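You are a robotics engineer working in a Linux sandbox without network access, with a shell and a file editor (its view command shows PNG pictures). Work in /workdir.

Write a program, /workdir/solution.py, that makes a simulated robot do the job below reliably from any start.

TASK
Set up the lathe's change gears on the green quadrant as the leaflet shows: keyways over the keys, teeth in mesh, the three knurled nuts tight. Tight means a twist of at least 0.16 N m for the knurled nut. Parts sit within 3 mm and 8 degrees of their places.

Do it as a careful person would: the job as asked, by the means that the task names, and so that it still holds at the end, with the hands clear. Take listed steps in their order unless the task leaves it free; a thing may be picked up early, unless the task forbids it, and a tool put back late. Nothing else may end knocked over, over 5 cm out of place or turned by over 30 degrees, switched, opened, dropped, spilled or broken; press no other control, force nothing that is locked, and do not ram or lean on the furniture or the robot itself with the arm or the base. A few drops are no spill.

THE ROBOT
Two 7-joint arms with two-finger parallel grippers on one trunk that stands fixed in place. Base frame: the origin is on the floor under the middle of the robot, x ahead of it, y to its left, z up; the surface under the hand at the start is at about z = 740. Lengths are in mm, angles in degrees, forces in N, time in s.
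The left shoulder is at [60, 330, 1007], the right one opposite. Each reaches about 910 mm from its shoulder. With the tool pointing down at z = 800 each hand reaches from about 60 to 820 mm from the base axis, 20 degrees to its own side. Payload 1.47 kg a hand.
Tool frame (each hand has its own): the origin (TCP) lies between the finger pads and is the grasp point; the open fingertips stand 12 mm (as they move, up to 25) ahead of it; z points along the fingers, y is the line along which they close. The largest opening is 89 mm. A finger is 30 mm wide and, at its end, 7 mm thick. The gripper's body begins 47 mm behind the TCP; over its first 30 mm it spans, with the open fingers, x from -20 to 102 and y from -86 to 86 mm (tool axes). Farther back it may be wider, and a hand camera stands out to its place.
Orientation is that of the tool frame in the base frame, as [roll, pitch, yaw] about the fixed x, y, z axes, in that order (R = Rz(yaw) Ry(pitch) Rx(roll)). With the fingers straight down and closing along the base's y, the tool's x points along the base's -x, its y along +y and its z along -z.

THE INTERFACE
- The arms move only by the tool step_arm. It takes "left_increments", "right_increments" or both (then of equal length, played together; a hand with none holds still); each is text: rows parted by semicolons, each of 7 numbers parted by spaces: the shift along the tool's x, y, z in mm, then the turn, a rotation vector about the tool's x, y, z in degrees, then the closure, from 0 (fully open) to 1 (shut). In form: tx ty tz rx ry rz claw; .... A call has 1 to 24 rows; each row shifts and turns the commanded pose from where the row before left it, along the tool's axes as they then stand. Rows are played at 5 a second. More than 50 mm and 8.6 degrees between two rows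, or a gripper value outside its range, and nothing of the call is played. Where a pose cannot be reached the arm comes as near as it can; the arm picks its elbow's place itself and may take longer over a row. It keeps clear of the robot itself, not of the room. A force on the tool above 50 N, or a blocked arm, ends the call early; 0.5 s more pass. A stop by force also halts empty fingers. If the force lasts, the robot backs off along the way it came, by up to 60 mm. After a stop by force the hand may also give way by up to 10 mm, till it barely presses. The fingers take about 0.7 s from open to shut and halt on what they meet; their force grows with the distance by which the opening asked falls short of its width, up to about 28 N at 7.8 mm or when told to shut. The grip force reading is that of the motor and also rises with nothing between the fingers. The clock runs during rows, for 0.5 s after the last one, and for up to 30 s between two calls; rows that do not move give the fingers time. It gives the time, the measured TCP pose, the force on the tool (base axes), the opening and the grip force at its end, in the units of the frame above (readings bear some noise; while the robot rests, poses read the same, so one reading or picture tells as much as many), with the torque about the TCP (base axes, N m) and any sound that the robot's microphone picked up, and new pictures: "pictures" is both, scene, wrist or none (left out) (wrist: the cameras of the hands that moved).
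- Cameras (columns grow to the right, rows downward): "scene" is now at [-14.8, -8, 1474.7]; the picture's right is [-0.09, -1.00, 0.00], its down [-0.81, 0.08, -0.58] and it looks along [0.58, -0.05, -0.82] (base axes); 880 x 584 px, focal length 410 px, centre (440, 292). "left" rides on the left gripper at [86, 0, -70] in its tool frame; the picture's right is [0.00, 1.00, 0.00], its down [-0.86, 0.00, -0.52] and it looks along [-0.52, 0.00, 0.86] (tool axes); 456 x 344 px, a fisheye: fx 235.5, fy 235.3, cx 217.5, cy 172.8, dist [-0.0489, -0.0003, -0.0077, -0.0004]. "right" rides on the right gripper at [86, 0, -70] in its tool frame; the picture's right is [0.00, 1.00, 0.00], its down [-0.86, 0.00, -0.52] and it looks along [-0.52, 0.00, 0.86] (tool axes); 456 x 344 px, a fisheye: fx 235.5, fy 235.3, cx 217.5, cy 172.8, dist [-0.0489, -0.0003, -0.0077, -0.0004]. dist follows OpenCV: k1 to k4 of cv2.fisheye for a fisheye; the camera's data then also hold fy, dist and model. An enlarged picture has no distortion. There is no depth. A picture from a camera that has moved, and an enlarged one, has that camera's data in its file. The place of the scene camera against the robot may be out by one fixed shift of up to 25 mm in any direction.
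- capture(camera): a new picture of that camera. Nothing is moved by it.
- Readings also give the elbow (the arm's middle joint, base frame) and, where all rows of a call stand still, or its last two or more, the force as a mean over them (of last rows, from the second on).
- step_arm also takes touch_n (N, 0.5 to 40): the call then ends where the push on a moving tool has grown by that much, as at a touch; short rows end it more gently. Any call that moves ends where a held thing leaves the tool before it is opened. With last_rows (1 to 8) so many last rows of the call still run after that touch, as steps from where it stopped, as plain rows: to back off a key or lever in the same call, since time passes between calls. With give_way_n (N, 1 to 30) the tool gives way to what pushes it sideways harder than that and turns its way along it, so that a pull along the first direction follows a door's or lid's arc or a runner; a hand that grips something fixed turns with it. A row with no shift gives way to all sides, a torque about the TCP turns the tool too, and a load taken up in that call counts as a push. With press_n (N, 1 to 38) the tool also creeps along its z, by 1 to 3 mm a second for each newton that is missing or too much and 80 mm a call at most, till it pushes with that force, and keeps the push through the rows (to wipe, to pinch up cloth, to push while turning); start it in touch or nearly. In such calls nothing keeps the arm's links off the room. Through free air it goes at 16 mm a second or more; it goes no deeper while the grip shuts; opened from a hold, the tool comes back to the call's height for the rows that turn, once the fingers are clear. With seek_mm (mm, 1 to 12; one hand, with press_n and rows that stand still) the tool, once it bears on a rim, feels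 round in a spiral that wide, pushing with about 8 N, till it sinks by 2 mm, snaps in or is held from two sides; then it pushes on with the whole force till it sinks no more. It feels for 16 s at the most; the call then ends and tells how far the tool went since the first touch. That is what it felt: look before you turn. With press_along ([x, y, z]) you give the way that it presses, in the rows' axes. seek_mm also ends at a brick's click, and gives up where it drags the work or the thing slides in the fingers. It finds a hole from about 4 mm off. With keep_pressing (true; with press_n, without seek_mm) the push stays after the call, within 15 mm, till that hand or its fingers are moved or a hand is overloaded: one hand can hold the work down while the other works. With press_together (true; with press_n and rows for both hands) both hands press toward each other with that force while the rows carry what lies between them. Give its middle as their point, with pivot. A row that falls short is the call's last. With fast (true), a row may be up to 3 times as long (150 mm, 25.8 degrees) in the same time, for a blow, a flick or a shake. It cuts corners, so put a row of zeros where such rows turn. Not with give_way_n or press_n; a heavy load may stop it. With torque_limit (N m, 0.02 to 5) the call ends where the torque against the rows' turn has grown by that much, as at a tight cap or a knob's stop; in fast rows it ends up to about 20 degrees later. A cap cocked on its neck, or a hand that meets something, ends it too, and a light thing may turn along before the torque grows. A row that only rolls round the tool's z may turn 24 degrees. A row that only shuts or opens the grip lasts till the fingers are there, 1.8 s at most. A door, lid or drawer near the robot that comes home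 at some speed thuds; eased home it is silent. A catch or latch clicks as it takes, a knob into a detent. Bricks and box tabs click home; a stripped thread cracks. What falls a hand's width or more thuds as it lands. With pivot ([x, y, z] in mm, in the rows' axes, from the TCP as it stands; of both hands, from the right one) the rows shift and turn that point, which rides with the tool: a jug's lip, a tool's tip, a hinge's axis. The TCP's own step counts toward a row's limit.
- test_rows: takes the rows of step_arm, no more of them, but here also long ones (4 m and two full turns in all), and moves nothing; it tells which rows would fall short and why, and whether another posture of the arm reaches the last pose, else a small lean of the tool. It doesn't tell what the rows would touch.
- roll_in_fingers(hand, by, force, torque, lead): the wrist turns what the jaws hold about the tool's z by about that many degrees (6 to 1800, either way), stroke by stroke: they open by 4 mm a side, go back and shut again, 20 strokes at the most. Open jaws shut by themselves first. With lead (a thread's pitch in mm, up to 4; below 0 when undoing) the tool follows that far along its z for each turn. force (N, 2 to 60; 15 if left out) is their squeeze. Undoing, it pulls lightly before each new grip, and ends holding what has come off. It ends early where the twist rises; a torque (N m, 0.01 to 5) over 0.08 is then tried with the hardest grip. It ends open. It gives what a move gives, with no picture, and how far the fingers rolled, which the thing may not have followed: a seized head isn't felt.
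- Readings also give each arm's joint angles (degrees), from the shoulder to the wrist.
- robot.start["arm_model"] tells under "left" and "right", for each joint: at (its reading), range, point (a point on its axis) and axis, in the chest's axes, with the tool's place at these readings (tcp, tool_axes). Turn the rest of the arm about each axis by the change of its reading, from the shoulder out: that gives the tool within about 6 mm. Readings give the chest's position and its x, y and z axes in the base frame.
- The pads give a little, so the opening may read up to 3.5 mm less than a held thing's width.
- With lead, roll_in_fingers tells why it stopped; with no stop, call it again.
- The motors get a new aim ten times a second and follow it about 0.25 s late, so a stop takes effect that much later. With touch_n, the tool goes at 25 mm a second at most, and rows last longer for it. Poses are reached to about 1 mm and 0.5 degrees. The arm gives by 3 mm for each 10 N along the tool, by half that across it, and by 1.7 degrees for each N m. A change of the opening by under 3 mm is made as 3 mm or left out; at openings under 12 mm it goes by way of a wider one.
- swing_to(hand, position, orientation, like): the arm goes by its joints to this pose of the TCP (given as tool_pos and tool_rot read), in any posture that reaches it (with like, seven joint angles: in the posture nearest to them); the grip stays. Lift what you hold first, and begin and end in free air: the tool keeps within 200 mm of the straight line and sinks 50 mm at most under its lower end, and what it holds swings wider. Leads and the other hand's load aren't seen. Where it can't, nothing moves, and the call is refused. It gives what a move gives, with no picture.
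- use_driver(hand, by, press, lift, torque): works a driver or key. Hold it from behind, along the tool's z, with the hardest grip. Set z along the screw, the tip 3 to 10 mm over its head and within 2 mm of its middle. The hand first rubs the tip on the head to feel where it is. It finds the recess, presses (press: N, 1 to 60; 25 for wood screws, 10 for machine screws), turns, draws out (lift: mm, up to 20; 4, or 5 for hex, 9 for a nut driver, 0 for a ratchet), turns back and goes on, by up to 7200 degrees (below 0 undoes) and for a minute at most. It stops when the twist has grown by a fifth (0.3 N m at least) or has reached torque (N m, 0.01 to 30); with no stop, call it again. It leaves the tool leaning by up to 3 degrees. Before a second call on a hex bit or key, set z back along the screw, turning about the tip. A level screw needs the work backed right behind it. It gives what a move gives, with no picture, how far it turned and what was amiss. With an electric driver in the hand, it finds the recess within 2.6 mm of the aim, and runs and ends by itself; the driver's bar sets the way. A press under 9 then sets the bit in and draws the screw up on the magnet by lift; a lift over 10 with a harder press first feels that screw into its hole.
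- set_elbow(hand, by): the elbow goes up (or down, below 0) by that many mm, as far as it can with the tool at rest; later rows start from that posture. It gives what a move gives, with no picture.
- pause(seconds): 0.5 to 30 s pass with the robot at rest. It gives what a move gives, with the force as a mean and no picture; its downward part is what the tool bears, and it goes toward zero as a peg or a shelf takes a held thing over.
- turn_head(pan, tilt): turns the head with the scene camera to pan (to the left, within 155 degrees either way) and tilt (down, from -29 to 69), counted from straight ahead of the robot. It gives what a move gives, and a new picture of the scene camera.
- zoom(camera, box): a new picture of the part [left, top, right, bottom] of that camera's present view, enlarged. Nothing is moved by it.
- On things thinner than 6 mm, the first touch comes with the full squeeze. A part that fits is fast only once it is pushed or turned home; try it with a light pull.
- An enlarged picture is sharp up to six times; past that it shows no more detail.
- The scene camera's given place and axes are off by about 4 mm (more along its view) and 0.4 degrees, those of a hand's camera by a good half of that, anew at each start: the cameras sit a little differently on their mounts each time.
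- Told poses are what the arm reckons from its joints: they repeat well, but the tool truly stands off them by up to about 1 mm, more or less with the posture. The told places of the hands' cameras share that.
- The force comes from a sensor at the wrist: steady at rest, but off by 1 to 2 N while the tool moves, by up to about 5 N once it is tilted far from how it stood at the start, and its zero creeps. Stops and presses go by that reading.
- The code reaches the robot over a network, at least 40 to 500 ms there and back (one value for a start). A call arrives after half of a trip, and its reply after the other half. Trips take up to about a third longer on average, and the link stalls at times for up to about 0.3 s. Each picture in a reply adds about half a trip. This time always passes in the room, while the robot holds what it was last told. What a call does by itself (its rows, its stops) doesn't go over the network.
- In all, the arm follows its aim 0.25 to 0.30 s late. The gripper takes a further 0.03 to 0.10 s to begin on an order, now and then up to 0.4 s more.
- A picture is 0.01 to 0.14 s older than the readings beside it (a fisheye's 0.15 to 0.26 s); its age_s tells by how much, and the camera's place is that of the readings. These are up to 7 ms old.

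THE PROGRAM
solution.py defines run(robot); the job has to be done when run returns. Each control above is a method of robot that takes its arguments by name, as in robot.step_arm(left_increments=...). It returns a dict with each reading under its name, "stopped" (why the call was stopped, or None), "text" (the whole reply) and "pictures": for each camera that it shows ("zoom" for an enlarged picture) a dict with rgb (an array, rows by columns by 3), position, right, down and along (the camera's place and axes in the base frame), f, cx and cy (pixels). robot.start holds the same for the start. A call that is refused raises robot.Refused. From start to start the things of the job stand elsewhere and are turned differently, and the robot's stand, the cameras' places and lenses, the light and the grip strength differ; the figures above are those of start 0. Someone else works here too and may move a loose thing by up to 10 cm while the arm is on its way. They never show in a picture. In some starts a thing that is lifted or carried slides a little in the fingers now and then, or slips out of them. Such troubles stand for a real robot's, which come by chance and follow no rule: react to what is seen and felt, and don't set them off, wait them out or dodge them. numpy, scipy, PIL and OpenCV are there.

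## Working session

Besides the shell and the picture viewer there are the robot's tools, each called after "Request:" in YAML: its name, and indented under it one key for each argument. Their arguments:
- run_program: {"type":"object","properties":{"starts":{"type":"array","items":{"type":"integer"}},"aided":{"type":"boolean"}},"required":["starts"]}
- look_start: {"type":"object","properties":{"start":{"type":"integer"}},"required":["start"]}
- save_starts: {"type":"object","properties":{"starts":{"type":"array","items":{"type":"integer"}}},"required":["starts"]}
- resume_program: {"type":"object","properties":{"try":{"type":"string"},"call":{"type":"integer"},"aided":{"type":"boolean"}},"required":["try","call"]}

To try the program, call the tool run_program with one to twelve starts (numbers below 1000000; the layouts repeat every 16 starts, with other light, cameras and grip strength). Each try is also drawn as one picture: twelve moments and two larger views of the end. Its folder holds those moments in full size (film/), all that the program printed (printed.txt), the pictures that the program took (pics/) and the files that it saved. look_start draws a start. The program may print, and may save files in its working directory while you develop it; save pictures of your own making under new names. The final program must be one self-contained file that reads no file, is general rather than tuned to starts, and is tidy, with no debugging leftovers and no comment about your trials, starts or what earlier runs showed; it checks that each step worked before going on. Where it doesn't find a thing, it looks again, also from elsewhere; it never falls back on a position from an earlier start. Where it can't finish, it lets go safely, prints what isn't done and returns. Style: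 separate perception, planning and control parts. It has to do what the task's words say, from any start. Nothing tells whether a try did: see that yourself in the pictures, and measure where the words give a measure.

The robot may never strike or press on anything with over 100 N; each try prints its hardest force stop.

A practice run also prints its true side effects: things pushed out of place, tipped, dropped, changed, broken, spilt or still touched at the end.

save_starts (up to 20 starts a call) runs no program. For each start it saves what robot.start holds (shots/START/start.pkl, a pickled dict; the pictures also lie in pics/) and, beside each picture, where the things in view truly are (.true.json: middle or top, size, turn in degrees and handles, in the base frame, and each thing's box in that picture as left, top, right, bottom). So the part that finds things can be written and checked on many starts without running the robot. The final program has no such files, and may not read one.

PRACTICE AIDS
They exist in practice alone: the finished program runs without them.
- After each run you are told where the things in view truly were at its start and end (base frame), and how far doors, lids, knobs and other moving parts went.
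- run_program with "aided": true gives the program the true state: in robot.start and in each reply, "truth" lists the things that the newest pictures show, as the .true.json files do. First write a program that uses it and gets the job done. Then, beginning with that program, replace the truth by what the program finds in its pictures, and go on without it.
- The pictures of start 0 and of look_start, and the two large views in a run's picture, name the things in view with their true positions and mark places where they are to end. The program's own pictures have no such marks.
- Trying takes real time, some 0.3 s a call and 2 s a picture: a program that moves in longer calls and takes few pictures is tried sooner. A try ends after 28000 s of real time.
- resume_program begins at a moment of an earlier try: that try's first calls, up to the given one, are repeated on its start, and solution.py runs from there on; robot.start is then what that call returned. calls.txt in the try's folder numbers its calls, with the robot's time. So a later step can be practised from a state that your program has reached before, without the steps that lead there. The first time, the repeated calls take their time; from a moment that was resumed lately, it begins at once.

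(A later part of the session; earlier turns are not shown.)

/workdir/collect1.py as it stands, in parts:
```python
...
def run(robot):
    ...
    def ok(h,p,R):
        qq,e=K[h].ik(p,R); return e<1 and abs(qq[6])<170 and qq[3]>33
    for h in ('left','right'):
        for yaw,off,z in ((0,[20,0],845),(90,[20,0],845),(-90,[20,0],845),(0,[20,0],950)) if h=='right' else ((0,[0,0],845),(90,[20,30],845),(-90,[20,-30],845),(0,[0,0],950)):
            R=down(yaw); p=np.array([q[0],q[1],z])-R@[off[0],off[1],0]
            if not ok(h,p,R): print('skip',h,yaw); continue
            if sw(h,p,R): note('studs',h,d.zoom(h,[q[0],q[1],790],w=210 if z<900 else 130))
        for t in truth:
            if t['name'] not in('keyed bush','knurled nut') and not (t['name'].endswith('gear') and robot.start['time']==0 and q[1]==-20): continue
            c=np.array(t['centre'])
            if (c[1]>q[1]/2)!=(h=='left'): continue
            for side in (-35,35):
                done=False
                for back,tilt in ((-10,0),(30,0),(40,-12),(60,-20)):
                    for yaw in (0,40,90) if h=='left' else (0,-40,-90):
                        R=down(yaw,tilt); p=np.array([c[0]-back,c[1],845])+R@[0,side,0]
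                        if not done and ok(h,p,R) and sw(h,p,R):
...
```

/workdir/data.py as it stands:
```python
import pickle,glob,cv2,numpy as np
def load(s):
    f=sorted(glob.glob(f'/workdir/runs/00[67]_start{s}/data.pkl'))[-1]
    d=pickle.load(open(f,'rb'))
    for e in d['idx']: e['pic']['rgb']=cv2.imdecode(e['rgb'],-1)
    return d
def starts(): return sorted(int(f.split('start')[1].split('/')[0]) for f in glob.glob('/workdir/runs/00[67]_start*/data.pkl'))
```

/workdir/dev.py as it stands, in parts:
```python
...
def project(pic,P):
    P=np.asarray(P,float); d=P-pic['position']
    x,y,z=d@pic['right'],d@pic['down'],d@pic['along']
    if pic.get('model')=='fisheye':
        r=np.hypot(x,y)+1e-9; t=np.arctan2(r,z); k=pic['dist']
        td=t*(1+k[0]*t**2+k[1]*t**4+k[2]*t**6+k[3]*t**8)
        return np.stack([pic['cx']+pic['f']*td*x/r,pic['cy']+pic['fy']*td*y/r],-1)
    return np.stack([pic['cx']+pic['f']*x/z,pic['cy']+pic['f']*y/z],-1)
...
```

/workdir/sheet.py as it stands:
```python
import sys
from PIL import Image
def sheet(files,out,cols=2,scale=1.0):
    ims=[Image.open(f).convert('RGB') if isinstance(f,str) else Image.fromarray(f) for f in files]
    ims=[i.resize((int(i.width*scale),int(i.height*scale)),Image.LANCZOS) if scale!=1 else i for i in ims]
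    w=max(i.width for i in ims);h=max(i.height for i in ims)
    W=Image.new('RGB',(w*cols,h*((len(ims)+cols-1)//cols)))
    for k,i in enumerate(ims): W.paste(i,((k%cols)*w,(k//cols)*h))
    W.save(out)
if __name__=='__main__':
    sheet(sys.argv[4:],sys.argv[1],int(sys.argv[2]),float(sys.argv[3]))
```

View /workdir/my/a.png

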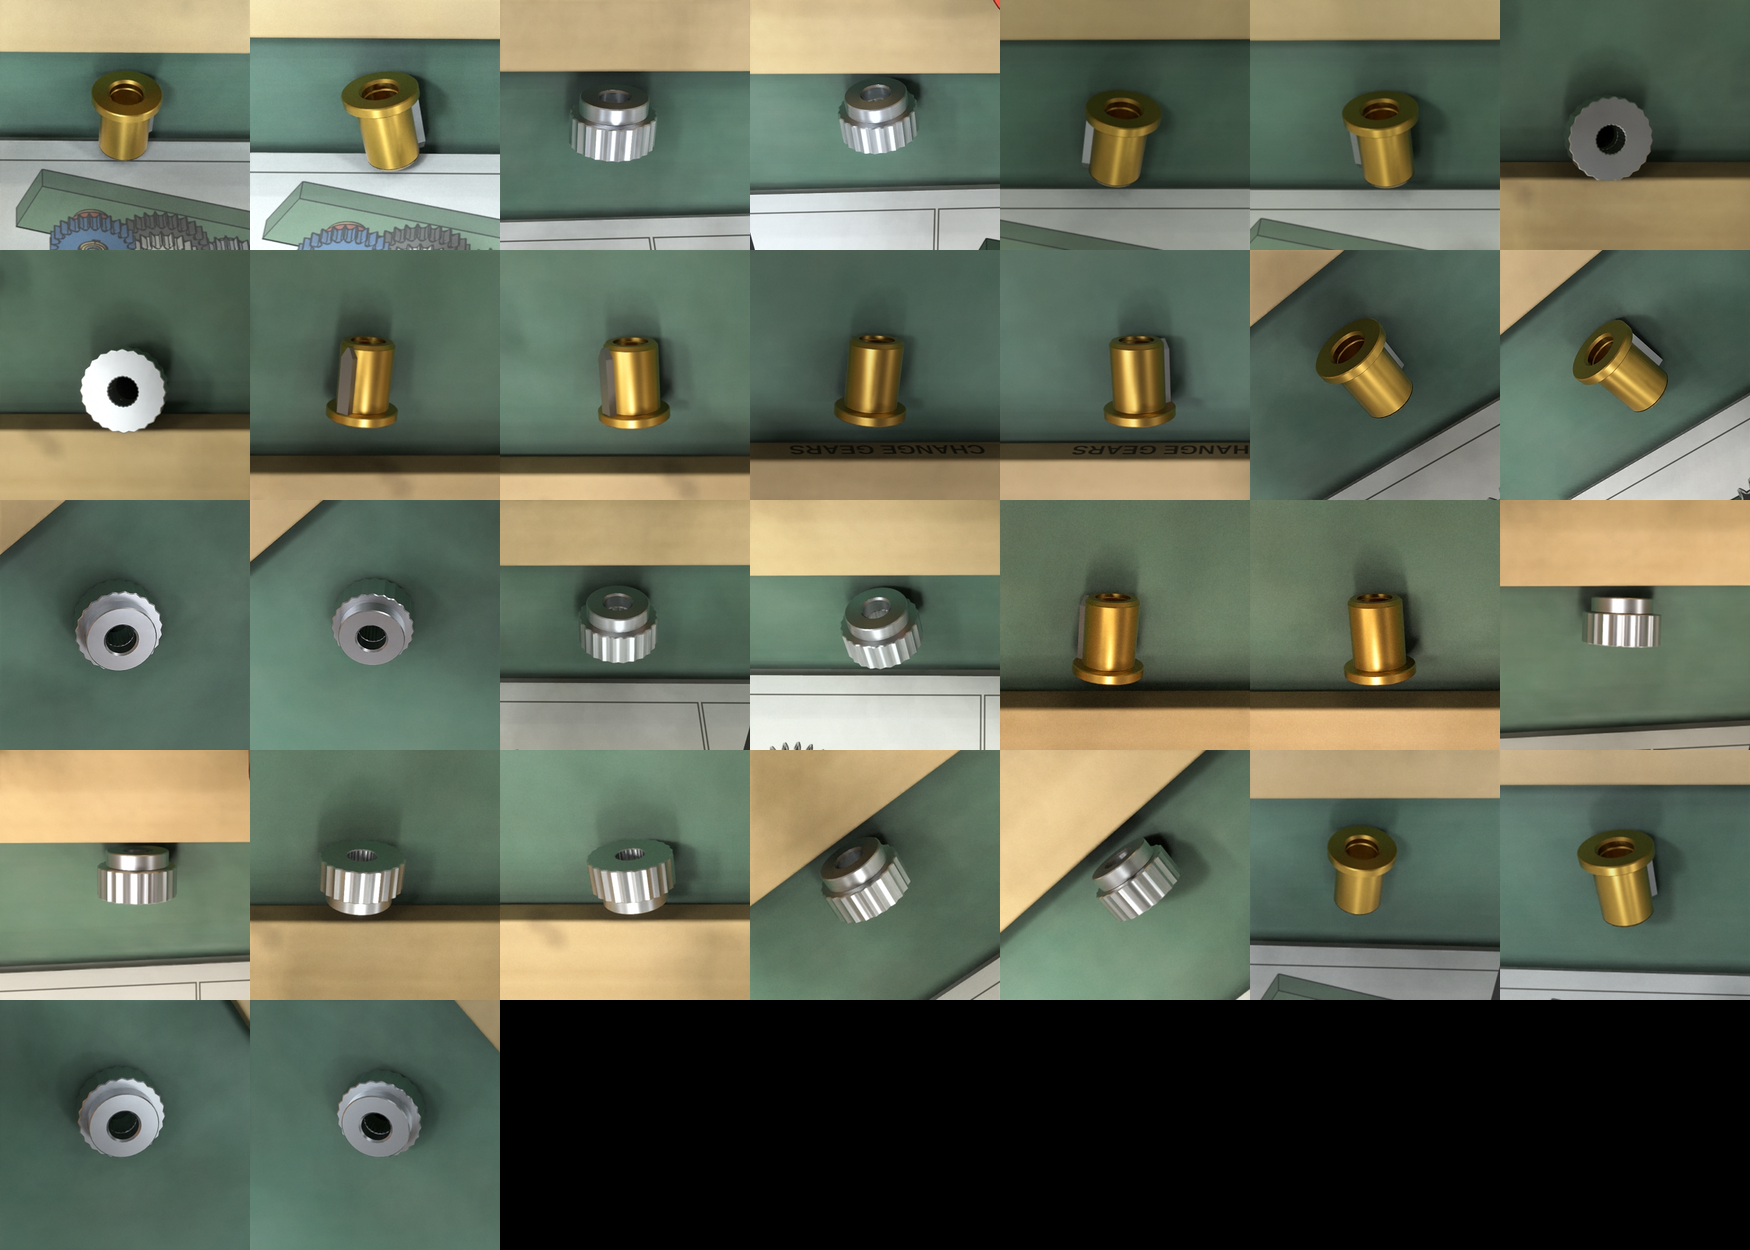

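```bash
mkdir -p /workdir/src; cd /workdir/src; cat > a_head.py <<'EOF'
"""Sets up the lathe's change gears on the quadrant, as the leaflet shows.

The file has five parts: the kit and the robot (measures), geometry, perception, planning and control.
Lengths are in mm, angles in degrees, forces in N; places are in the robot's base frame.
"""
import math
from dataclasses import dataclass, field

import cv2
import numpy as np
from scipy import ndimage, optimize
from scipy.spatial.transform import Rotation

EOF
cat > c_geometry.py <<'EOF'

# ======================================================================================================
# Geometry
# ======================================================================================================

X, Y, Z = np.eye(3)


def unit(v):
    return v / (np.linalg.norm(v, axis=-1, keepdims=True) + 1e-12)


def wrap(angle, period=360.0):
    return (angle + period / 2) % period - period / 2


def turn(axis, angle):
    """The rotation by an angle about a unit axis."""
    a = math.radians(angle)
    k = np.array([[0, -axis[2], axis[1]], [axis[2], 0, -axis[0]], [-axis[1], axis[0], 0]])
    return np.eye(3) + math.sin(a) * k + (1 - math.cos(a)) * k @ k


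def turn_vector(rot):
    return Rotation.from_matrix(rot).as_rotvec(degrees=True)


def turn_by(vector):
    return Rotation.from_rotvec(vector, degrees=True).as_matrix()


def turn_onto(a, b):
    """The shortest rotation that takes the unit vector a to b."""
    axis = np.cross(a, b)
    if np.linalg.norm(axis) < 1e-9:
        axis = np.cross(a, X if abs(a[0]) < 0.9 else Y)
    return turn(unit(axis), angle_between(a, b))


def angle_between(a, b):
    return math.degrees(math.acos(np.clip(a @ b, -1, 1)))


def bearing(v):
    return math.degrees(math.atan2(v[1], v[0]))


def level(angle):
    """The level unit vector of that bearing."""
    return turn(Z, angle)[:, 0]


@dataclass
class Pose:
    p: np.ndarray
    R: np.ndarray = field(default_factory=lambda: np.eye(3))

    def __matmul__(self, other):
        return Pose(self.p + self.R @ other.p, self.R @ other.R)

    def inverse(self):
        return Pose(-self.R.T @ self.p, self.R.T)

    def apply(self, points):
        return np.asarray(points, float) @ self.R.T + self.p

    def local(self, points):
        return (np.asarray(points, float) - self.p) @ self.R

    def shifted(self, by):
        return Pose(self.p + by, self.R)

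    def turned(self, rot, about):
        return Pose(about + rot @ (self.p - about), rot @ self.R)

    @property
    def axis(self):
        return self.R[:, 2]

    @property
    def tilt(self):
        return angle_between(self.axis, Z)

    @property
    def heading(self):
        """The bearing of the x axis: of a part's key or keyway, or of a hand's camera."""
        return bearing(turn_onto(self.axis, math.copysign(1, self.axis[2]) * Z) @ self.R[:, 0])
EOF
cat > d_fit.py <<'EOF'

# ======================================================================================================
# Perception: pictures, shapes, and the fit of a shape to the edges in pictures
# ======================================================================================================

class View:
    """A picture without distortion, and the place of its camera (x right, y down, z along the view)."""

    def __init__(self, rgb, camera, f, centre, screens=()):
        self.rgb, self.camera, self.f, self.centre = rgb, camera, f, np.array(centre, float)
        self.screens = list(screens)  # (pose, half sizes) of boxes that hide what is behind them
        self.smooth = cv2.GaussianBlur(np.sqrt(rgb.astype(np.float32) + 8), (0, 0), 1.0)
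        self.fields = {}

    @classmethod
    def of(cls, picture, camera=None, screens=()):
        return cls(picture["rgb"], camera or told_camera(picture), picture["f"],
                   (picture["cx"] - 0.5, picture["cy"] - 0.5), screens)

    def project(self, points):
        q = self.camera.local(points)
        return self.centre + self.f * q[..., :2] / np.maximum(q[..., 2:], 1.0)

    def on_plane(self, pixels, z):
        """Where the rays through these pixels meet the level plane at height z."""
        q = (np.asarray(pixels, float) - self.centre) / self.f
        rays = np.concatenate([q, np.ones_like(q[..., :1])], -1) @ self.camera.R.T
        return self.camera.p + rays * ((z - self.camera.p[2]) / rays[..., 2:])

    def scale(self, point):
        """Pixels to the millimetre at that point."""
        return self.f / self.camera.local(point)[2]

    def inside(self, pixels, margin=2):
        height, width = self.rgb.shape[:2]
        return np.all((pixels > margin) & (pixels < [width - 1 - margin, height - 1 - margin]), -1)

    def sample(self, pixels, image=None):
        pixels = np.asarray(pixels, np.float32)
        return cv2.remap(self.rgb if image is None else image, pixels[..., 0], pixels[..., 1],
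                         cv2.INTER_LINEAR, borderMode=cv2.BORDER_REPLICATE)

    def edge_field(self, shrink):
        """The shrunken picture's edges as complex numbers: twice their direction, and a size of 0 to 1."""
        if shrink not in self.fields:
            small = cv2.resize(self.smooth, None, fx=1 / shrink, fy=1 / shrink, interpolation=cv2.INTER_AREA)
            small = cv2.GaussianBlur(small, (0, 0), 0.6)
            g = (cv2.Sobel(small, -1, 1, 0) + 1j * cv2.Sobel(small, -1, 0, 1)) / 8
            power = (abs(g) ** 2).sum(2)
            around = cv2.GaussianBlur(power, (0, 0), 2.0)
            self.fields[shrink] = ((g * g).sum(2) / (power + 0.5 * around + EDGE_FLOOR ** 2)).astype(np.complex64)
        return self.fields[shrink]


EDGE_FLOOR = 0.2  # the colour slope (roots of grey values a pixel) that counts as half an edge


def told_camera(picture):
    axes = np.array([picture["right"], picture["down"], picture["along"]], float).T
    return Pose(np.array(picture["position"], float), Rotation.from_matrix(axes).as_matrix())


def slab(start, ray, low, high):
    """The stretch of each ray that lies between two planes."""
    ray = np.where(abs(ray) < 1e-9, 1e-9, ray)
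    a, b = (low - start) / ray, (high - start) / ray
    return np.minimum(a, b), np.maximum(a, b)


def tube(start, ray, radius):
    """The stretch of each ray that lies within a radius of the z axis."""
    a = (ray[:, :2] ** 2).sum(1) + 1e-12
    b = (start[:, :2] * ray[:, :2]).sum(1) / a
    square = b * b - ((start[:, :2] ** 2).sum(1) - radius ** 2) / a
    half = np.sign(square) * np.sqrt(abs(square))
    return -b - half, -b + half


def behind_box(points, eye, centre, half):
    near, far = slab(points - centre, eye - points, -half, half)
    return np.maximum(near.max(1), 0) < np.minimum(far.min(1), 1)


class Shape:
    """A turned part about its z axis, foot at z = 0, key or keyway toward +x.

    solids: (outer radius, bore radius, bottom, top); rings: (radius, height) of its circular edges;
    lines: the ends of its straight edges; blocks: (centre, half sizes) of what stands out from it.
    """
    SPACING, SKIN = 0.9, 0.2

    def __init__(self, solids, rings, lines=(), blocks=(), smooth=True):
        self.solids, self.smooth = solids, smooth
        self.blocks = [(np.array(c, float), np.array(h, float)) for c, h in blocks]
        self.height = max(s[3] for s in solids)
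        self.radius = max([s[0] for s in solids] + [math.hypot(*end[:2]) for line in lines for end in line])
        self.middle = Z * self.height / 2
        points, tangents, round_ = [], [], []
        for radius, z in rings:
            a = np.linspace(0, 2 * math.pi, int(2 * math.pi * radius / self.SPACING), endpoint=False)
            points += list(np.c_[radius * np.cos(a), radius * np.sin(a), 0 * a + z])
            tangents += list(np.c_[-np.sin(a), np.cos(a), 0 * a])
            round_ += [True] * len(a)
        for a, b in np.array(lines, float).reshape(-1, 2, 3):
            n = max(3, int(np.linalg.norm(b - a) / self.SPACING))
            points += list(a + np.outer((np.arange(n) + 0.5) / n, b - a))
            tangents += [unit(b - a)] * n
            round_ += [False] * n
        self.points, self.tangents, self.round = np.array(points), np.array(tangents), np.array(round_)

    def limbs(self, eye):
        """Points on the outlines of the part's cylinders, as seen from the eye."""
        points, distance, toward = [np.zeros((0, 3))], math.hypot(*eye[:2]), math.atan2(eye[1], eye[0])
        for radius, _, bottom, top in self.solids if self.smooth else ():
            if distance > 1.5 * radius:
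                z = np.arange(bottom + 0.4, top, self.SPACING / max(0.3, distance / np.linalg.norm(eye)))
                for a in toward + math.acos(radius / distance) * np.array([1, -1]):
                    points.append(np.c_[0 * z + radius * math.cos(a), 0 * z + radius * math.sin(a), z])
        return np.concatenate(points)

    def hides(self, points, eye):
        """Which of these points the part hides from the eye (both in the part's own frame)."""
        rays, hidden = eye - points, np.zeros(len(points), bool)
        for radius, bore, bottom, top in self.solids:
            z0, z1 = slab(points[:, 2], rays[:, 2], bottom + self.SKIN, top - self.SKIN)
            r0, r1 = tube(points, rays, radius - self.SKIN)
            h0, h1 = tube(points, rays, bore + self.SKIN)
            near, far = np.maximum(np.maximum(z0, r0), 0), np.minimum(z1, r1)
            hidden |= (near < far) & ~((h0 <= near) & (far <= h1))
        for centre, half in self.blocks:
            hidden |= behind_box(points, eye, centre, half - self.SKIN)
        return hidden

    def edges(self, pose, view, which="all", others=()):
        """The edges that the view shows: their points, pixels, and normals in the picture."""
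        eye = pose.local(view.camera.p)
        keep = {"all": slice(None), "round": self.round, "lines": ~self.round}[which]
        limbs = self.limbs(eye) if which != "lines" else np.zeros((0, 3))
        points = np.concatenate([self.points[keep], limbs])
        tangents = np.concatenate([self.tangents[keep], np.tile(Z, (len(limbs), 1))])
        seen = ~self.hides(points, eye) & (abs((tangents * unit(eye - points)).sum(1)) < 0.97)
        points, tangents = pose.apply(points[seen]), tangents[seen] @ pose.R.T
        pixels = view.project(points)
        seen = view.inside(pixels)
        for box, half in view.screens:
            seen &= ~behind_box(box.local(points), box.local(view.camera.p), 0, half)
        for shape, at in others:
            seen &= ~shape.hides(at.local(points), at.local(view.camera.p))
        along = unit(view.project(points + 0.1 * tangents) - pixels)
        return points[seen], pixels[seen], np.c_[-along[:, 1], along[:, 0]][seen]


def feel_edges(view, pixels, normals, spread):
    """For each edge point: how far along its normal the picture's edge lies, how sure that is, how well it fits."""
    reach = int(min(3 * spread, 24)) + 2
    steps = np.arange(-reach - 1, reach + 2, dtype=np.float32)
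    line = pixels[:, None] + steps[:, None] * normals[:, None]
    side = 1.5 * np.c_[normals[:, 1], -normals[:, 0]][:, None]
    left, middle, right = (view.sample(line + k * side, view.smooth) for k in (-1, 0, 1))
    colours = (left + middle + right) / 3
    across = (((colours[:, 2:] - colours[:, :-2]) / 2) ** 2).sum(2)
    along = (((right - left)[:, 1:-1] / 3) ** 2).sum(2)
    slope = np.sqrt(across)
    a, b, c = slope[:, :-2], slope[:, 1:-1], slope[:, 2:]
    peak = (b > a) & (b >= c)
    offsets = steps[2:-2] + np.where(peak, 0.5 * (a - c) / np.minimum(a - 2 * b + c, -1e-6), 0)
    strength = peak * (across / (across + 6 * along + EDGE_FLOOR ** 2))[:, 1:-1]
    weights = strength * np.exp(-0.5 * (offsets / spread) ** 2)
    total = weights.sum(1)
    return (weights * offsets).sum(1) / (total + 1e-9), total / (total + 0.25), weights.max(1)


@dataclass
class Fit:
    pose: Pose
    quality: float   # the share of the shape's edges that the pictures show
    evidence: float  # edges shown less edges missed: for choosing between poses


def assess(shape, pose, views, which="all", others=(), tolerance=0.25):
    marks = [np.zeros(0)]
    for view in views:
        _, pixels, normals = shape.edges(pose, view, which, others)
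        if len(pixels):
            marks.append(feel_edges(view, pixels, normals, max(tolerance * view.scale(pose.p), 0.8))[2])
    marks = np.concatenate(marks)
    return Fit(pose, marks.mean() if len(marks) else 0.0, (marks - 0.3).sum() / len(views))


def refine(shape, pose, views, play=(9, 9, 9, 30, 30, 30), which="all", others=(), start=0.8, prior=None):
    """Draws the shape onto the pictures' edges. play: how far off the prior pose may be, in mm and degrees."""
    prior, stiffness = prior or pose, 1 / np.array(play, float) ** 2
    for spread in np.geomspace(start, 0.16, 9):
        middle = pose.apply(shape.middle)
        off = np.r_[middle - prior.apply(shape.middle), turn_vector(pose.R @ prior.R.T)]
        lhs, rhs = np.diag(stiffness), -stiffness * off
        for view in views:
            points, pixels, normals = shape.edges(pose, view, which, others)
            if len(points) < 4:
                continue
            scale = view.scale(middle)
            offsets, sure, _ = feel_edges(view, pixels, normals, max(spread * scale, 0.8))
            q = view.camera.local(points)
            slopes = np.c_[normals, -(normals * q[:, :2]).sum(1) / q[:, 2]] * (view.f / q[:, 2:]) @ view.camera.R.T
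            rows = np.c_[slopes, np.radians(np.cross(points - middle, slopes))]
            weights = sure / (0.5 * scale) ** 2
            lhs, rhs = lhs + rows.T @ (rows * weights[:, None]), rhs + rows.T @ (weights * offsets)
        step = np.linalg.solve(lhs, rhs)
        pose = pose.turned(turn_by(step[3:]), middle).shifted(step[:3])
    return assess(shape, pose, views, which, others)


def search(shape, poses, view, reach, which="round", keep=5, grain=0.5):
    """Slides each pose over the picture by up to reach mm; gives the best few, moved at their own height."""
    shrink = round(max(1.0, view.scale(poses[0].p) * grain), 1)
    field_ = view.edge_field(shrink)
    span = int(reach * view.scale(poses[0].p) / shrink) + 1
    windows = np.lib.stride_tricks.sliding_window_view(np.pad(field_, span + 1), (2 * span + 1, 2 * span + 1))
    found = []
    for pose in poses:
        _, pixels, normals = shape.edges(pose, view, which)
        if len(pixels) < 10:
            continue
        u, v = np.rint((pixels + 0.5) / shrink - 0.5).astype(int).T + 1
        wanted = ((normals[:, 0] - 1j * normals[:, 1]) ** 2).astype(np.complex64)
        scores = np.tensordot(wanted, windows[v, u], 1).real / len(u) ** 0.75
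        row, column = np.unravel_index(scores.argmax(), scores.shape)
        middle = pose.apply(shape.middle)
        moved = view.on_plane(view.project(middle) + shrink * np.array([column - span, row - span]), middle[2])
        found.append((scores.max(), pose.shifted(moved - middle)))
    return [pose for _, pose in sorted(found, key=lambda f: -f[0])[:keep]]


def spin(shape, pose, views, angles, others=(), tolerance=0.3):
    """Turns the shape about its own axis to where its straight edges fit best; gives that pose and its lead."""
    poses = [Pose(pose.p, pose.R @ turn(Z, a)) for a in angles]
    scores = np.array([assess(shape, p, views, "lines", others, tolerance).evidence for p in poses])
    best = scores.argmax()
    rest = scores[abs(wrap(np.array(angles) - angles[best])) > 20]
    return poses[best], scores[best] - (rest.max() if len(rest) else 0.0)
EOF
cd ..; cat > shapes0.py <<'EOF'
import sys
exec(open('/workdir/src/a_head.py').read()); exec(open('/workdir/src/c_geometry.py').read()); exec(open('/workdir/src/d_fit.py').read())
def mirrored(lines): return [[(x,s*y,z) for x,y,z in l] for l in lines for s in (1,-1)]
DIM=dict(
 bush=dict(rf=11,hf=2.6,cf=0.4,rb=8,ct=0.7,cz=0.9,ri=5.2,rib=6.0,kr=10,kw=2,kt=22.5,ks=19.5,kn=0.4),
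 nut=dict(r=12.45,rb=9.2,hb=5,ri=4.6,rib=4.6,cb=0.4),
 collar=dict(r=13,c=0.5,ri=8.15,ci=0.9,kw=2.3,kr=10.5),
 gear=dict(root=-2.7,tip=2,w0=1.5,w1=0.2,z0=1.0,z1=0.3,ri=8.15,ci=0.9,kw=2.3,kr=10.5),
 stud=dict(rt=3,rs=4,hc=1.5,sh=9,r=5,cs=0.6))
def make(kind,d=None,N=16):
    d=type('D',(),d or DIM[kind])
    if kind=='bush':
        return Shape([(d.rf,d.ri,0,d.hf),(d.rb,d.ri,d.hf,24-d.cz),(d.rb-d.ct,d.ri,24-d.cz,24)],
          [(d.rf,d.cf),(d.rf,d.hf),(d.rb,d.hf),(d.rb,24-d.cz),(d.rb-d.ct,24),(d.ri,24),(d.rib,0)],
          mirrored([[(d.kr,d.kw,d.hf),(d.kr,d.kw,d.ks)],[(7.75,d.kw,d.hf),(7.75,d.kw,d.ks)],[(d.kr,d.kw,d.ks),(d.kr,d.kn,d.kt)],[(7.75,d.kw,d.ks),(d.kr,d.kw,d.ks)],[(8,d.kn,d.kt),(d.kr,d.kn,d.kt)]]),
          [((8.8,0,11),(1.2,2,8.5))])
    if kind=='nut':
        return Shape([(d.rb,d.ri,0,d.hb),(d.r,d.ri,d.hb,15)],[(d.r,15),(d.ri,15),(d.r,d.hb),(d.rb,d.hb),(d.rb,d.cb),(d.rib,0)])
    if kind in('collar','gear'):
        kl=[l for z in(0,10) for l in mirrored([[(8.6,d.kw,z),(d.kr,d.kw,z)],[(d.kr,0,z),(d.kr,d.kw,z)]])]
        bore=[(d.ri+d.ci,10),(d.ri,10-d.ci),(d.ri+d.ci,0),(d.ri,d.ci)]
    if kind=='collar':
        return Shape([(d.r,d.ri+d.ci,0,10),(d.r-1,d.ri,d.ci,10-d.ci)],bore+[(d.r-d.c,10),(d.r,10-d.c),(d.r,d.c)],kl)
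    if kind=='gear':
        tooth=np.array(mirrored([[(N+d.root,d.w0,z+s*d.z0),(N+d.tip,d.w1,z+s*d.z1)] for z,s in((0,1),(10,-1))]))
        return Shape([(N+.5,d.ri,1.2,8.8),(N+d.root-.5,d.ri+d.ci,0,10)],bore,kl+[l for k in range(N) for l in tooth@turn(Z,360*k/N).T],smooth=False)
    if kind=='stud':
        return Shape([(d.r,0,0,34-d.sh-d.cs),(d.rs,0,34-d.sh,34-d.hc),(d.rt,0,33.9,34)],[(d.rt,34),(d.r,34-d.sh-d.cs),(d.rs,34-d.sh)])
def draw(shape,pose,view,which='all',im=None,k=2,col=(255,0,255)):
    if im is None: im=cv2.resize(view.rgb,None,fx=k,fy=k,interpolation=cv2.INTER_CUBIC)
    for u in shape.edges(pose,view,which)[1]: cv2.circle(im,tuple(np.rint((u+.5)*k-.5).astype(int)),1,col,-1)
    return im
def crop(im,view,P,half,k=2,size=300):
    u=(view.project(P)*k).astype(int); h=int(half*view.scale(P)*k)
    im=cv2.copyMakeBorder(im,h,h,h,h,0); return cv2.resize(im[u[1]:u[1]+2*h,u[0]:u[0]+2*h],(size,size),interpolation=cv2.INTER_AREA)
def sphere(step=11):
    out=[]
    for t in np.linspace(0,180,int(180/step)+1):
        n=max(1,int(360*math.sin(math.radians(t))/step))
        out+=[turn(Z,360*k/n)@turn(Y,t) for k in range(n)]
    return out
KIND={'keyed bush':('bush',0),'knurled nut':('nut',0),'small steel gear':('gear',16),'large iron gear':('gear',27),'white nylon gear':('gear',20),'blue nylon gear':('gear',24),'spacer collar':('collar',0)}
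EOF
cat > t2.py <<'EOF'
from shapes0 import *
from data import *
from sheet import sheet
import time
res=[];ims=[]
for s in starts():
    d=load(s); P=[e for e in d['idx'] if e['tag']=='part']
    for a,b in zip(P[::2],P[1::2]):
        t=a['thing']; kind,N=KIND[t['name']]; sh=make(kind,N=N); V=[View.of(a['pic']),View.of(b['pic'])]; c=np.array(t['centre']); t0=time.time()
        if kind=='gear':
            cand=search(sh,[Pose(c-sh.middle,turn(Z,180+k)) for k in (0,)],V[0],8,'all')
            fits=[refine(sh,p,V,start=1.2) for p in cand]
        else:
            cand=search(sh,[Pose(c-R@sh.middle,R) for R in sphere()],V[0],8,keep=6)
            fits=[refine(sh,refine(sh,p,V[:1],(9,9,3,30,30,30),which='round').pose,V,which='round',start=1.5) for p in cand]
        f=max(fits,key=lambda f:f.evidence); pose=f.pose; lead=0
        if kind=='bush':
            pose,lead=spin(sh,pose,V,np.arange(0,360,3.)); f=refine(sh,pose,V,start=0.3); pose=f.pose
        print(s,kind,N or '',(pose.apply(sh.middle)-c).round(1),'tilt %.1f/%d'%(pose.tilt,t['tilt']),'q %.2f ev %.0f'%(f.quality,f.evidence),('yaw %.1f lead %.1f'%(wrap(pose.heading+90-t['yaw']),lead) if kind!='nut' and t['tilt']<5 else ''),'%.1fs'%(time.time()-t0))
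        res.append((s,kind,N,t,pose,f.quality,a['n'],b['n']))
pickle.dump(res,open('my/fits.pkl','wb'))
EOF
python3 t2.py
```

```text
18 bush  [-2.1  1.7  1.6] tilt 98.6/99 q 0.58 ev 67  0.7s
18 gear 27 [-1.8  1.7  2.1] tilt 0.6/0 q 0.48 ev 87 yaw -3.5 lead 0.0 0.0s
18 gear 20 [-1.9  1.7  2.4] tilt 0.7/0 q 0.58 ev 115 yaw -0.4 lead 0.0 0.0s
18 nut  [-2.5  1.8  3. ] tilt 2.2/0 q 0.45 ev 27  0.4s
18 bush  [-2.6 -1.3  0.9] tilt 0.7/0 q 0.69 ev 126 yaw -2.0 lead 11.6 0.7s
18 bush  [-2.8 -1.4  0.6] tilt 0.5/0 q 0.70 ev 137 yaw -0.4 lead 18.5 0.7s
18 gear 16 [-2.7 -1.4  1. ] tilt 0.5/0 q 0.54 ev 87 yaw -0.5 lead 0.0 0.0s
18 gear 24 [-3.7  0.2  2.6] tilt 1.4/0 q 0.33 ev 13 yaw -0.9 lead 0.0 0.0s
18 nut  [-2.5 -1.2  0.8] tilt 0.1/0 q 0.38 ev 15  0.5s
18 nut  [-5.6  0.8  6.1] tilt 3.9/0 q 0.26 ev -8  0.5s
19 bush  [ 1.  -1.7 -0.9] tilt 0.2/0 q 0.66 ev 112 yaw -0.5 lead 2.4 0.7s
19 bush  [ 1.4 -1.6 -1.7] tilt 0.2/0 q 0.67 ev 118 yaw 1.2 lead 3.6 0.7s
19 gear 27 [ 1.5 -1.7 -1.4] tilt 0.7/0 q 0.53 ev 114 yaw -3.6 lead 0.0 0.0s
19 gear 20 [ 0.8 -1.6 -0.2] tilt 1.0/0 q 0.60 ev 125 yaw -0.2 lead 0.0 0.0s
19 bush  [-2.7 -0.8 -2.3] tilt 0.4/0 q 0.72 ev 136 yaw 2.0 lead 4.4 0.7s
19 gear 16 [-3.3 -1.1 -1.3] tilt 0.8/0 q 0.57 ev 98 yaw -0.3 lead 0.0 0.0s
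19 gear 24 [-3.5  0.8 -0.5] tilt 1.6/0 q 0.32 ev 9 yaw -0.8 lead 0.0 0.0s
19 nut  [-3.  -1.2 -1.4] tilt 90.8/90 q 0.47 ev 42  0.5s
19 nut  [-5.6  1.4  3. ] tilt 5.1/0 q 0.26 ev -8  0.4s
19 nut  [-3.2 -0.7 -1.7] tilt 1.0/0 q 0.49 ev 34  0.4s
23 bush  [3.  0.9 1.6] tilt 0.6/0 q 0.64 ev 104 yaw 1.0 lead 1.0 0.7s
23 bush  [3.4 0.8 1.9] tilt 99.3/98 q 0.56 ev 69  0.7s
23 gear 27 [3.  1.2 2.2] tilt 0.5/0 q 0.49 ev 93 yaw -3.3 lead 0.0 0.0s
23 gear 20 [3.2 0.9 1.8] tilt 0.5/0 q 0.59 ev 121 yaw -0.1 lead 0.0 0.0s
23 nut  [3.3 0.7 1.8] tilt 1.1/0 q 0.48 ev 32  0.4s
23 bush  [ 4.1 -2.6 -4.9] tilt 0.4/0 q 0.65 ev 119 yaw -1.0 lead 12.6 0.7s
23 gear 16 [ 4.7 -3.5 -5.5] tilt 0.7/0 q 0.60 ev 107 yaw -0.3 lead 0.0 0.0s
23 gear 24 [ 3.6 -5.5 -6.7] tilt 0.6/0 q 0.34 ev 16 yaw -0.0 lead 0.0 0.0s
23 nut  [ 4.1 -3.3 -3.5] tilt 17.7/19 q 0.45 ev 26  0.4s
23 nut  [ 4.  -4.6 -7.7] tilt 4.0/0 q 0.29 ev -2  0.4s
24 bush  [-2.3 -1.5  0.6] tilt 0.1/0 q 0.66 ev 124 yaw -1.4 lead 15.3 0.7s
24 bush  [ 0.9 -0.4 -1.8] tilt 98.6/98 q 0.51 ev 73  0.7s
24 bush  [ 1.4 -1.1 -3.7] tilt 0.4/0 q 0.67 ev 123 yaw 48.4 lead 0.2 0.7s
24 nut  [ 0.6 -0.7 -1.8] tilt 1.1/0 q 0.51 ev 37  0.5s
24 nut  [ 1.4 -1.  -2.7] tilt 0.8/0 q 0.52 ev 40  0.5s
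24 nut  [ 0.2 -0.5 -0.6] tilt 1.6/0 q 0.47 ev 30  0.5s
25 bush  [ 0.1  1.8 -0.9] tilt 0.6/0 q 0.67 ev 131 yaw 0.6 lead 18.5 0.7s
25 bush  [-0.1  1.6 -0.8] tilt 97.9/99 q 0.49 ev 59  0.7s
25 bush  [-2.   0.6  2. ] tilt 99.7/99 q 0.68 ev 96  0.7s
25 nut  [-2.4  0.2  3.6] tilt 1.2/0 q 0.47 ev 31  0.5s
25 nut  [-2.8  0.   4.1] tilt 2.5/0 q 0.29 ev -2  0.5s
25 nut  [-3.2  0.6  6.1] tilt 178.7/180 q 0.40 ev 29  0.5s
26 bush  [-0.8  2.3  1.3] tilt 0.2/0 q 0.66 ev 132 yaw 0.1 lead 20.1 0.7s
26 bush  [-0.5  2.8  0.7] tilt 0.0/0 q 0.70 ev 144 yaw -0.2 lead 23.1 0.8s
26 bush  [-0.5  2.3  0.4] tilt 0.3/0 q 0.70 ev 135 yaw 1.4 lead 11.5 0.7s
26 nut  [ 2.9 -1.2  2. ] tilt 2.0/0 q 0.47 ev 30  0.5s
26 nut  [ 3.1 -1.4  1.9] tilt 1.5/0 q 0.49 ev 34  0.5s
26 nut  [ 1.2 -3.3  2. ] tilt 1.5/0 q 0.46 ev 29  0.4s
28 bush  [ 2.9 -1.2 -3.6] tilt 0.6/0 q 0.67 ev 126 yaw -0.4 lead 16.0 0.7s
28 bush  [ 2.7 -1.3 -3.1] tilt 0.2/0 q 0.64 ev 105 yaw -0.4 lead 0.1 0.7s
28 bush  [ 0.8 -0.6 -1.5] tilt 0.4/0 q 0.72 ev 140 yaw 1.0 lead 11.8 0.8s
28 nut  [ 8.2 -4.3 -9.3] tilt 28.5/0 q 0.32 ev 4  0.5s
28 nut  [-1.  -0.1  0.6] tilt 92.1/90 q 0.44 ev 36  0.5s
28 nut  [-0.4 -0.8  0.4] tilt 1.2/0 q 0.48 ev 33  0.5s
29 bush  [ 4.1 -0.7 -3.7] tilt 1.7/0 q 0.50 ev 69 yaw -1.6 lead 17.7 0.8s
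29 bush  [ 2.5 -1.9 -0.4] tilt 0.1/0 q 0.64 ev 116 yaw 0.7 lead 12.7 0.7s
29 bush  [ 2.4 -1.6 -0.2] tilt 98.4/99 q 0.49 ev 60  0.7s
29 gear 27 [ 4.  -1.6 -3.7] tilt 1.6/0 q 0.27 ev -15 yaw -2.3 lead 0.0 0.0s
29 gear 20 [ 2.2 -1.9  0.3] tilt 0.9/0 q 0.58 ev 116 yaw -0.1 lead 0.0 0.0s
29 gear 16 [-0.3  1.2  0.1] tilt 0.7/0 q 0.55 ev 92 yaw -0.0 lead 0.0 0.0s
29 gear 24 [ 0.1  1.1 -0.6] tilt 0.7/0 q 0.55 ev 114 yaw 0.1 lead 0.0 0.0s
29 nut  [ 0.2  1.6 -1.4] tilt 0.3/0 q 0.53 ev 41  0.4s
29 nut  [ 0.3  1.6 -0.2] tilt 55.8/58 q 0.50 ev 45  0.5s
29 nut  [ 0.1  1.5 -0.2] tilt 1.2/0 q 0.49 ev 34  0.5s
30 bush  [ 0.3  7.9 -1.1] tilt 123.7/0 q 0.04 ev -63 yaw -179.9 lead 0.0 0.7s
30 bush  [-5.2  2.5  1.9] tilt 2.3/0 q 0.43 ev 40 yaw -1.5 lead 1.7 0.7s
30 bush  [ 0.3  3.6 -3.1] tilt 0.5/0 q 0.64 ev 104 yaw -0.8 lead 3.1 0.7s
30 nut  [ 1.2 -0.5 -4.5] tilt 89.5/90 q 0.40 ev 22  0.5s
30 nut  [ 0.7 -0.8 -3.2] tilt 2.8/0 q 0.37 ev 12  0.5s
30 nut  [ 0.3 -1.4 -4.1] tilt 90.1/90 q 0.44 ev 34  0.5s
31 bush  [-0.4 -3.2  0.3] tilt 0.6/0 q 0.70 ev 137 yaw 0.1 lead 16.2 0.8s
31 bush  [ 0.3 -3.5  0.4] tilt 99.8/99 q 0.62 ev 78  0.7s
31 gear 27 [-0.2 -3.5  1. ] tilt 0.6/0 q 0.51 ev 103 yaw -3.6 lead 0.0 0.0s
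31 gear 20 [-0.4 -3.3  1.4] tilt 0.8/0 q 0.61 ev 126 yaw -0.4 lead 0.0 0.0s
31 bush  [-4.  -0.6  0.3] tilt 0.2/0 q 0.71 ev 146 yaw -0.6 lead 16.5 0.8s
31 gear 16 [-4.1 -0.5  1.2] tilt 0.8/0 q 0.60 ev 109 yaw -0.3 lead 0.0 0.0s
31 gear 24 [-2.8  2.   0. ] tilt 0.7/0 q 0.34 ev 17 yaw -0.4 lead 0.0 0.0s
31 nut  [-3.9 -0.3  0.9] tilt 1.5/0 q 0.50 ev 35  0.5s
31 nut  [-4.2  3.   2.1] tilt 179.7/180 q 0.40 ev 27  0.5s
31 nut  [-3.2  2.   0.8] tilt 1.2/0 q 0.28 ev -3  0.5s
```

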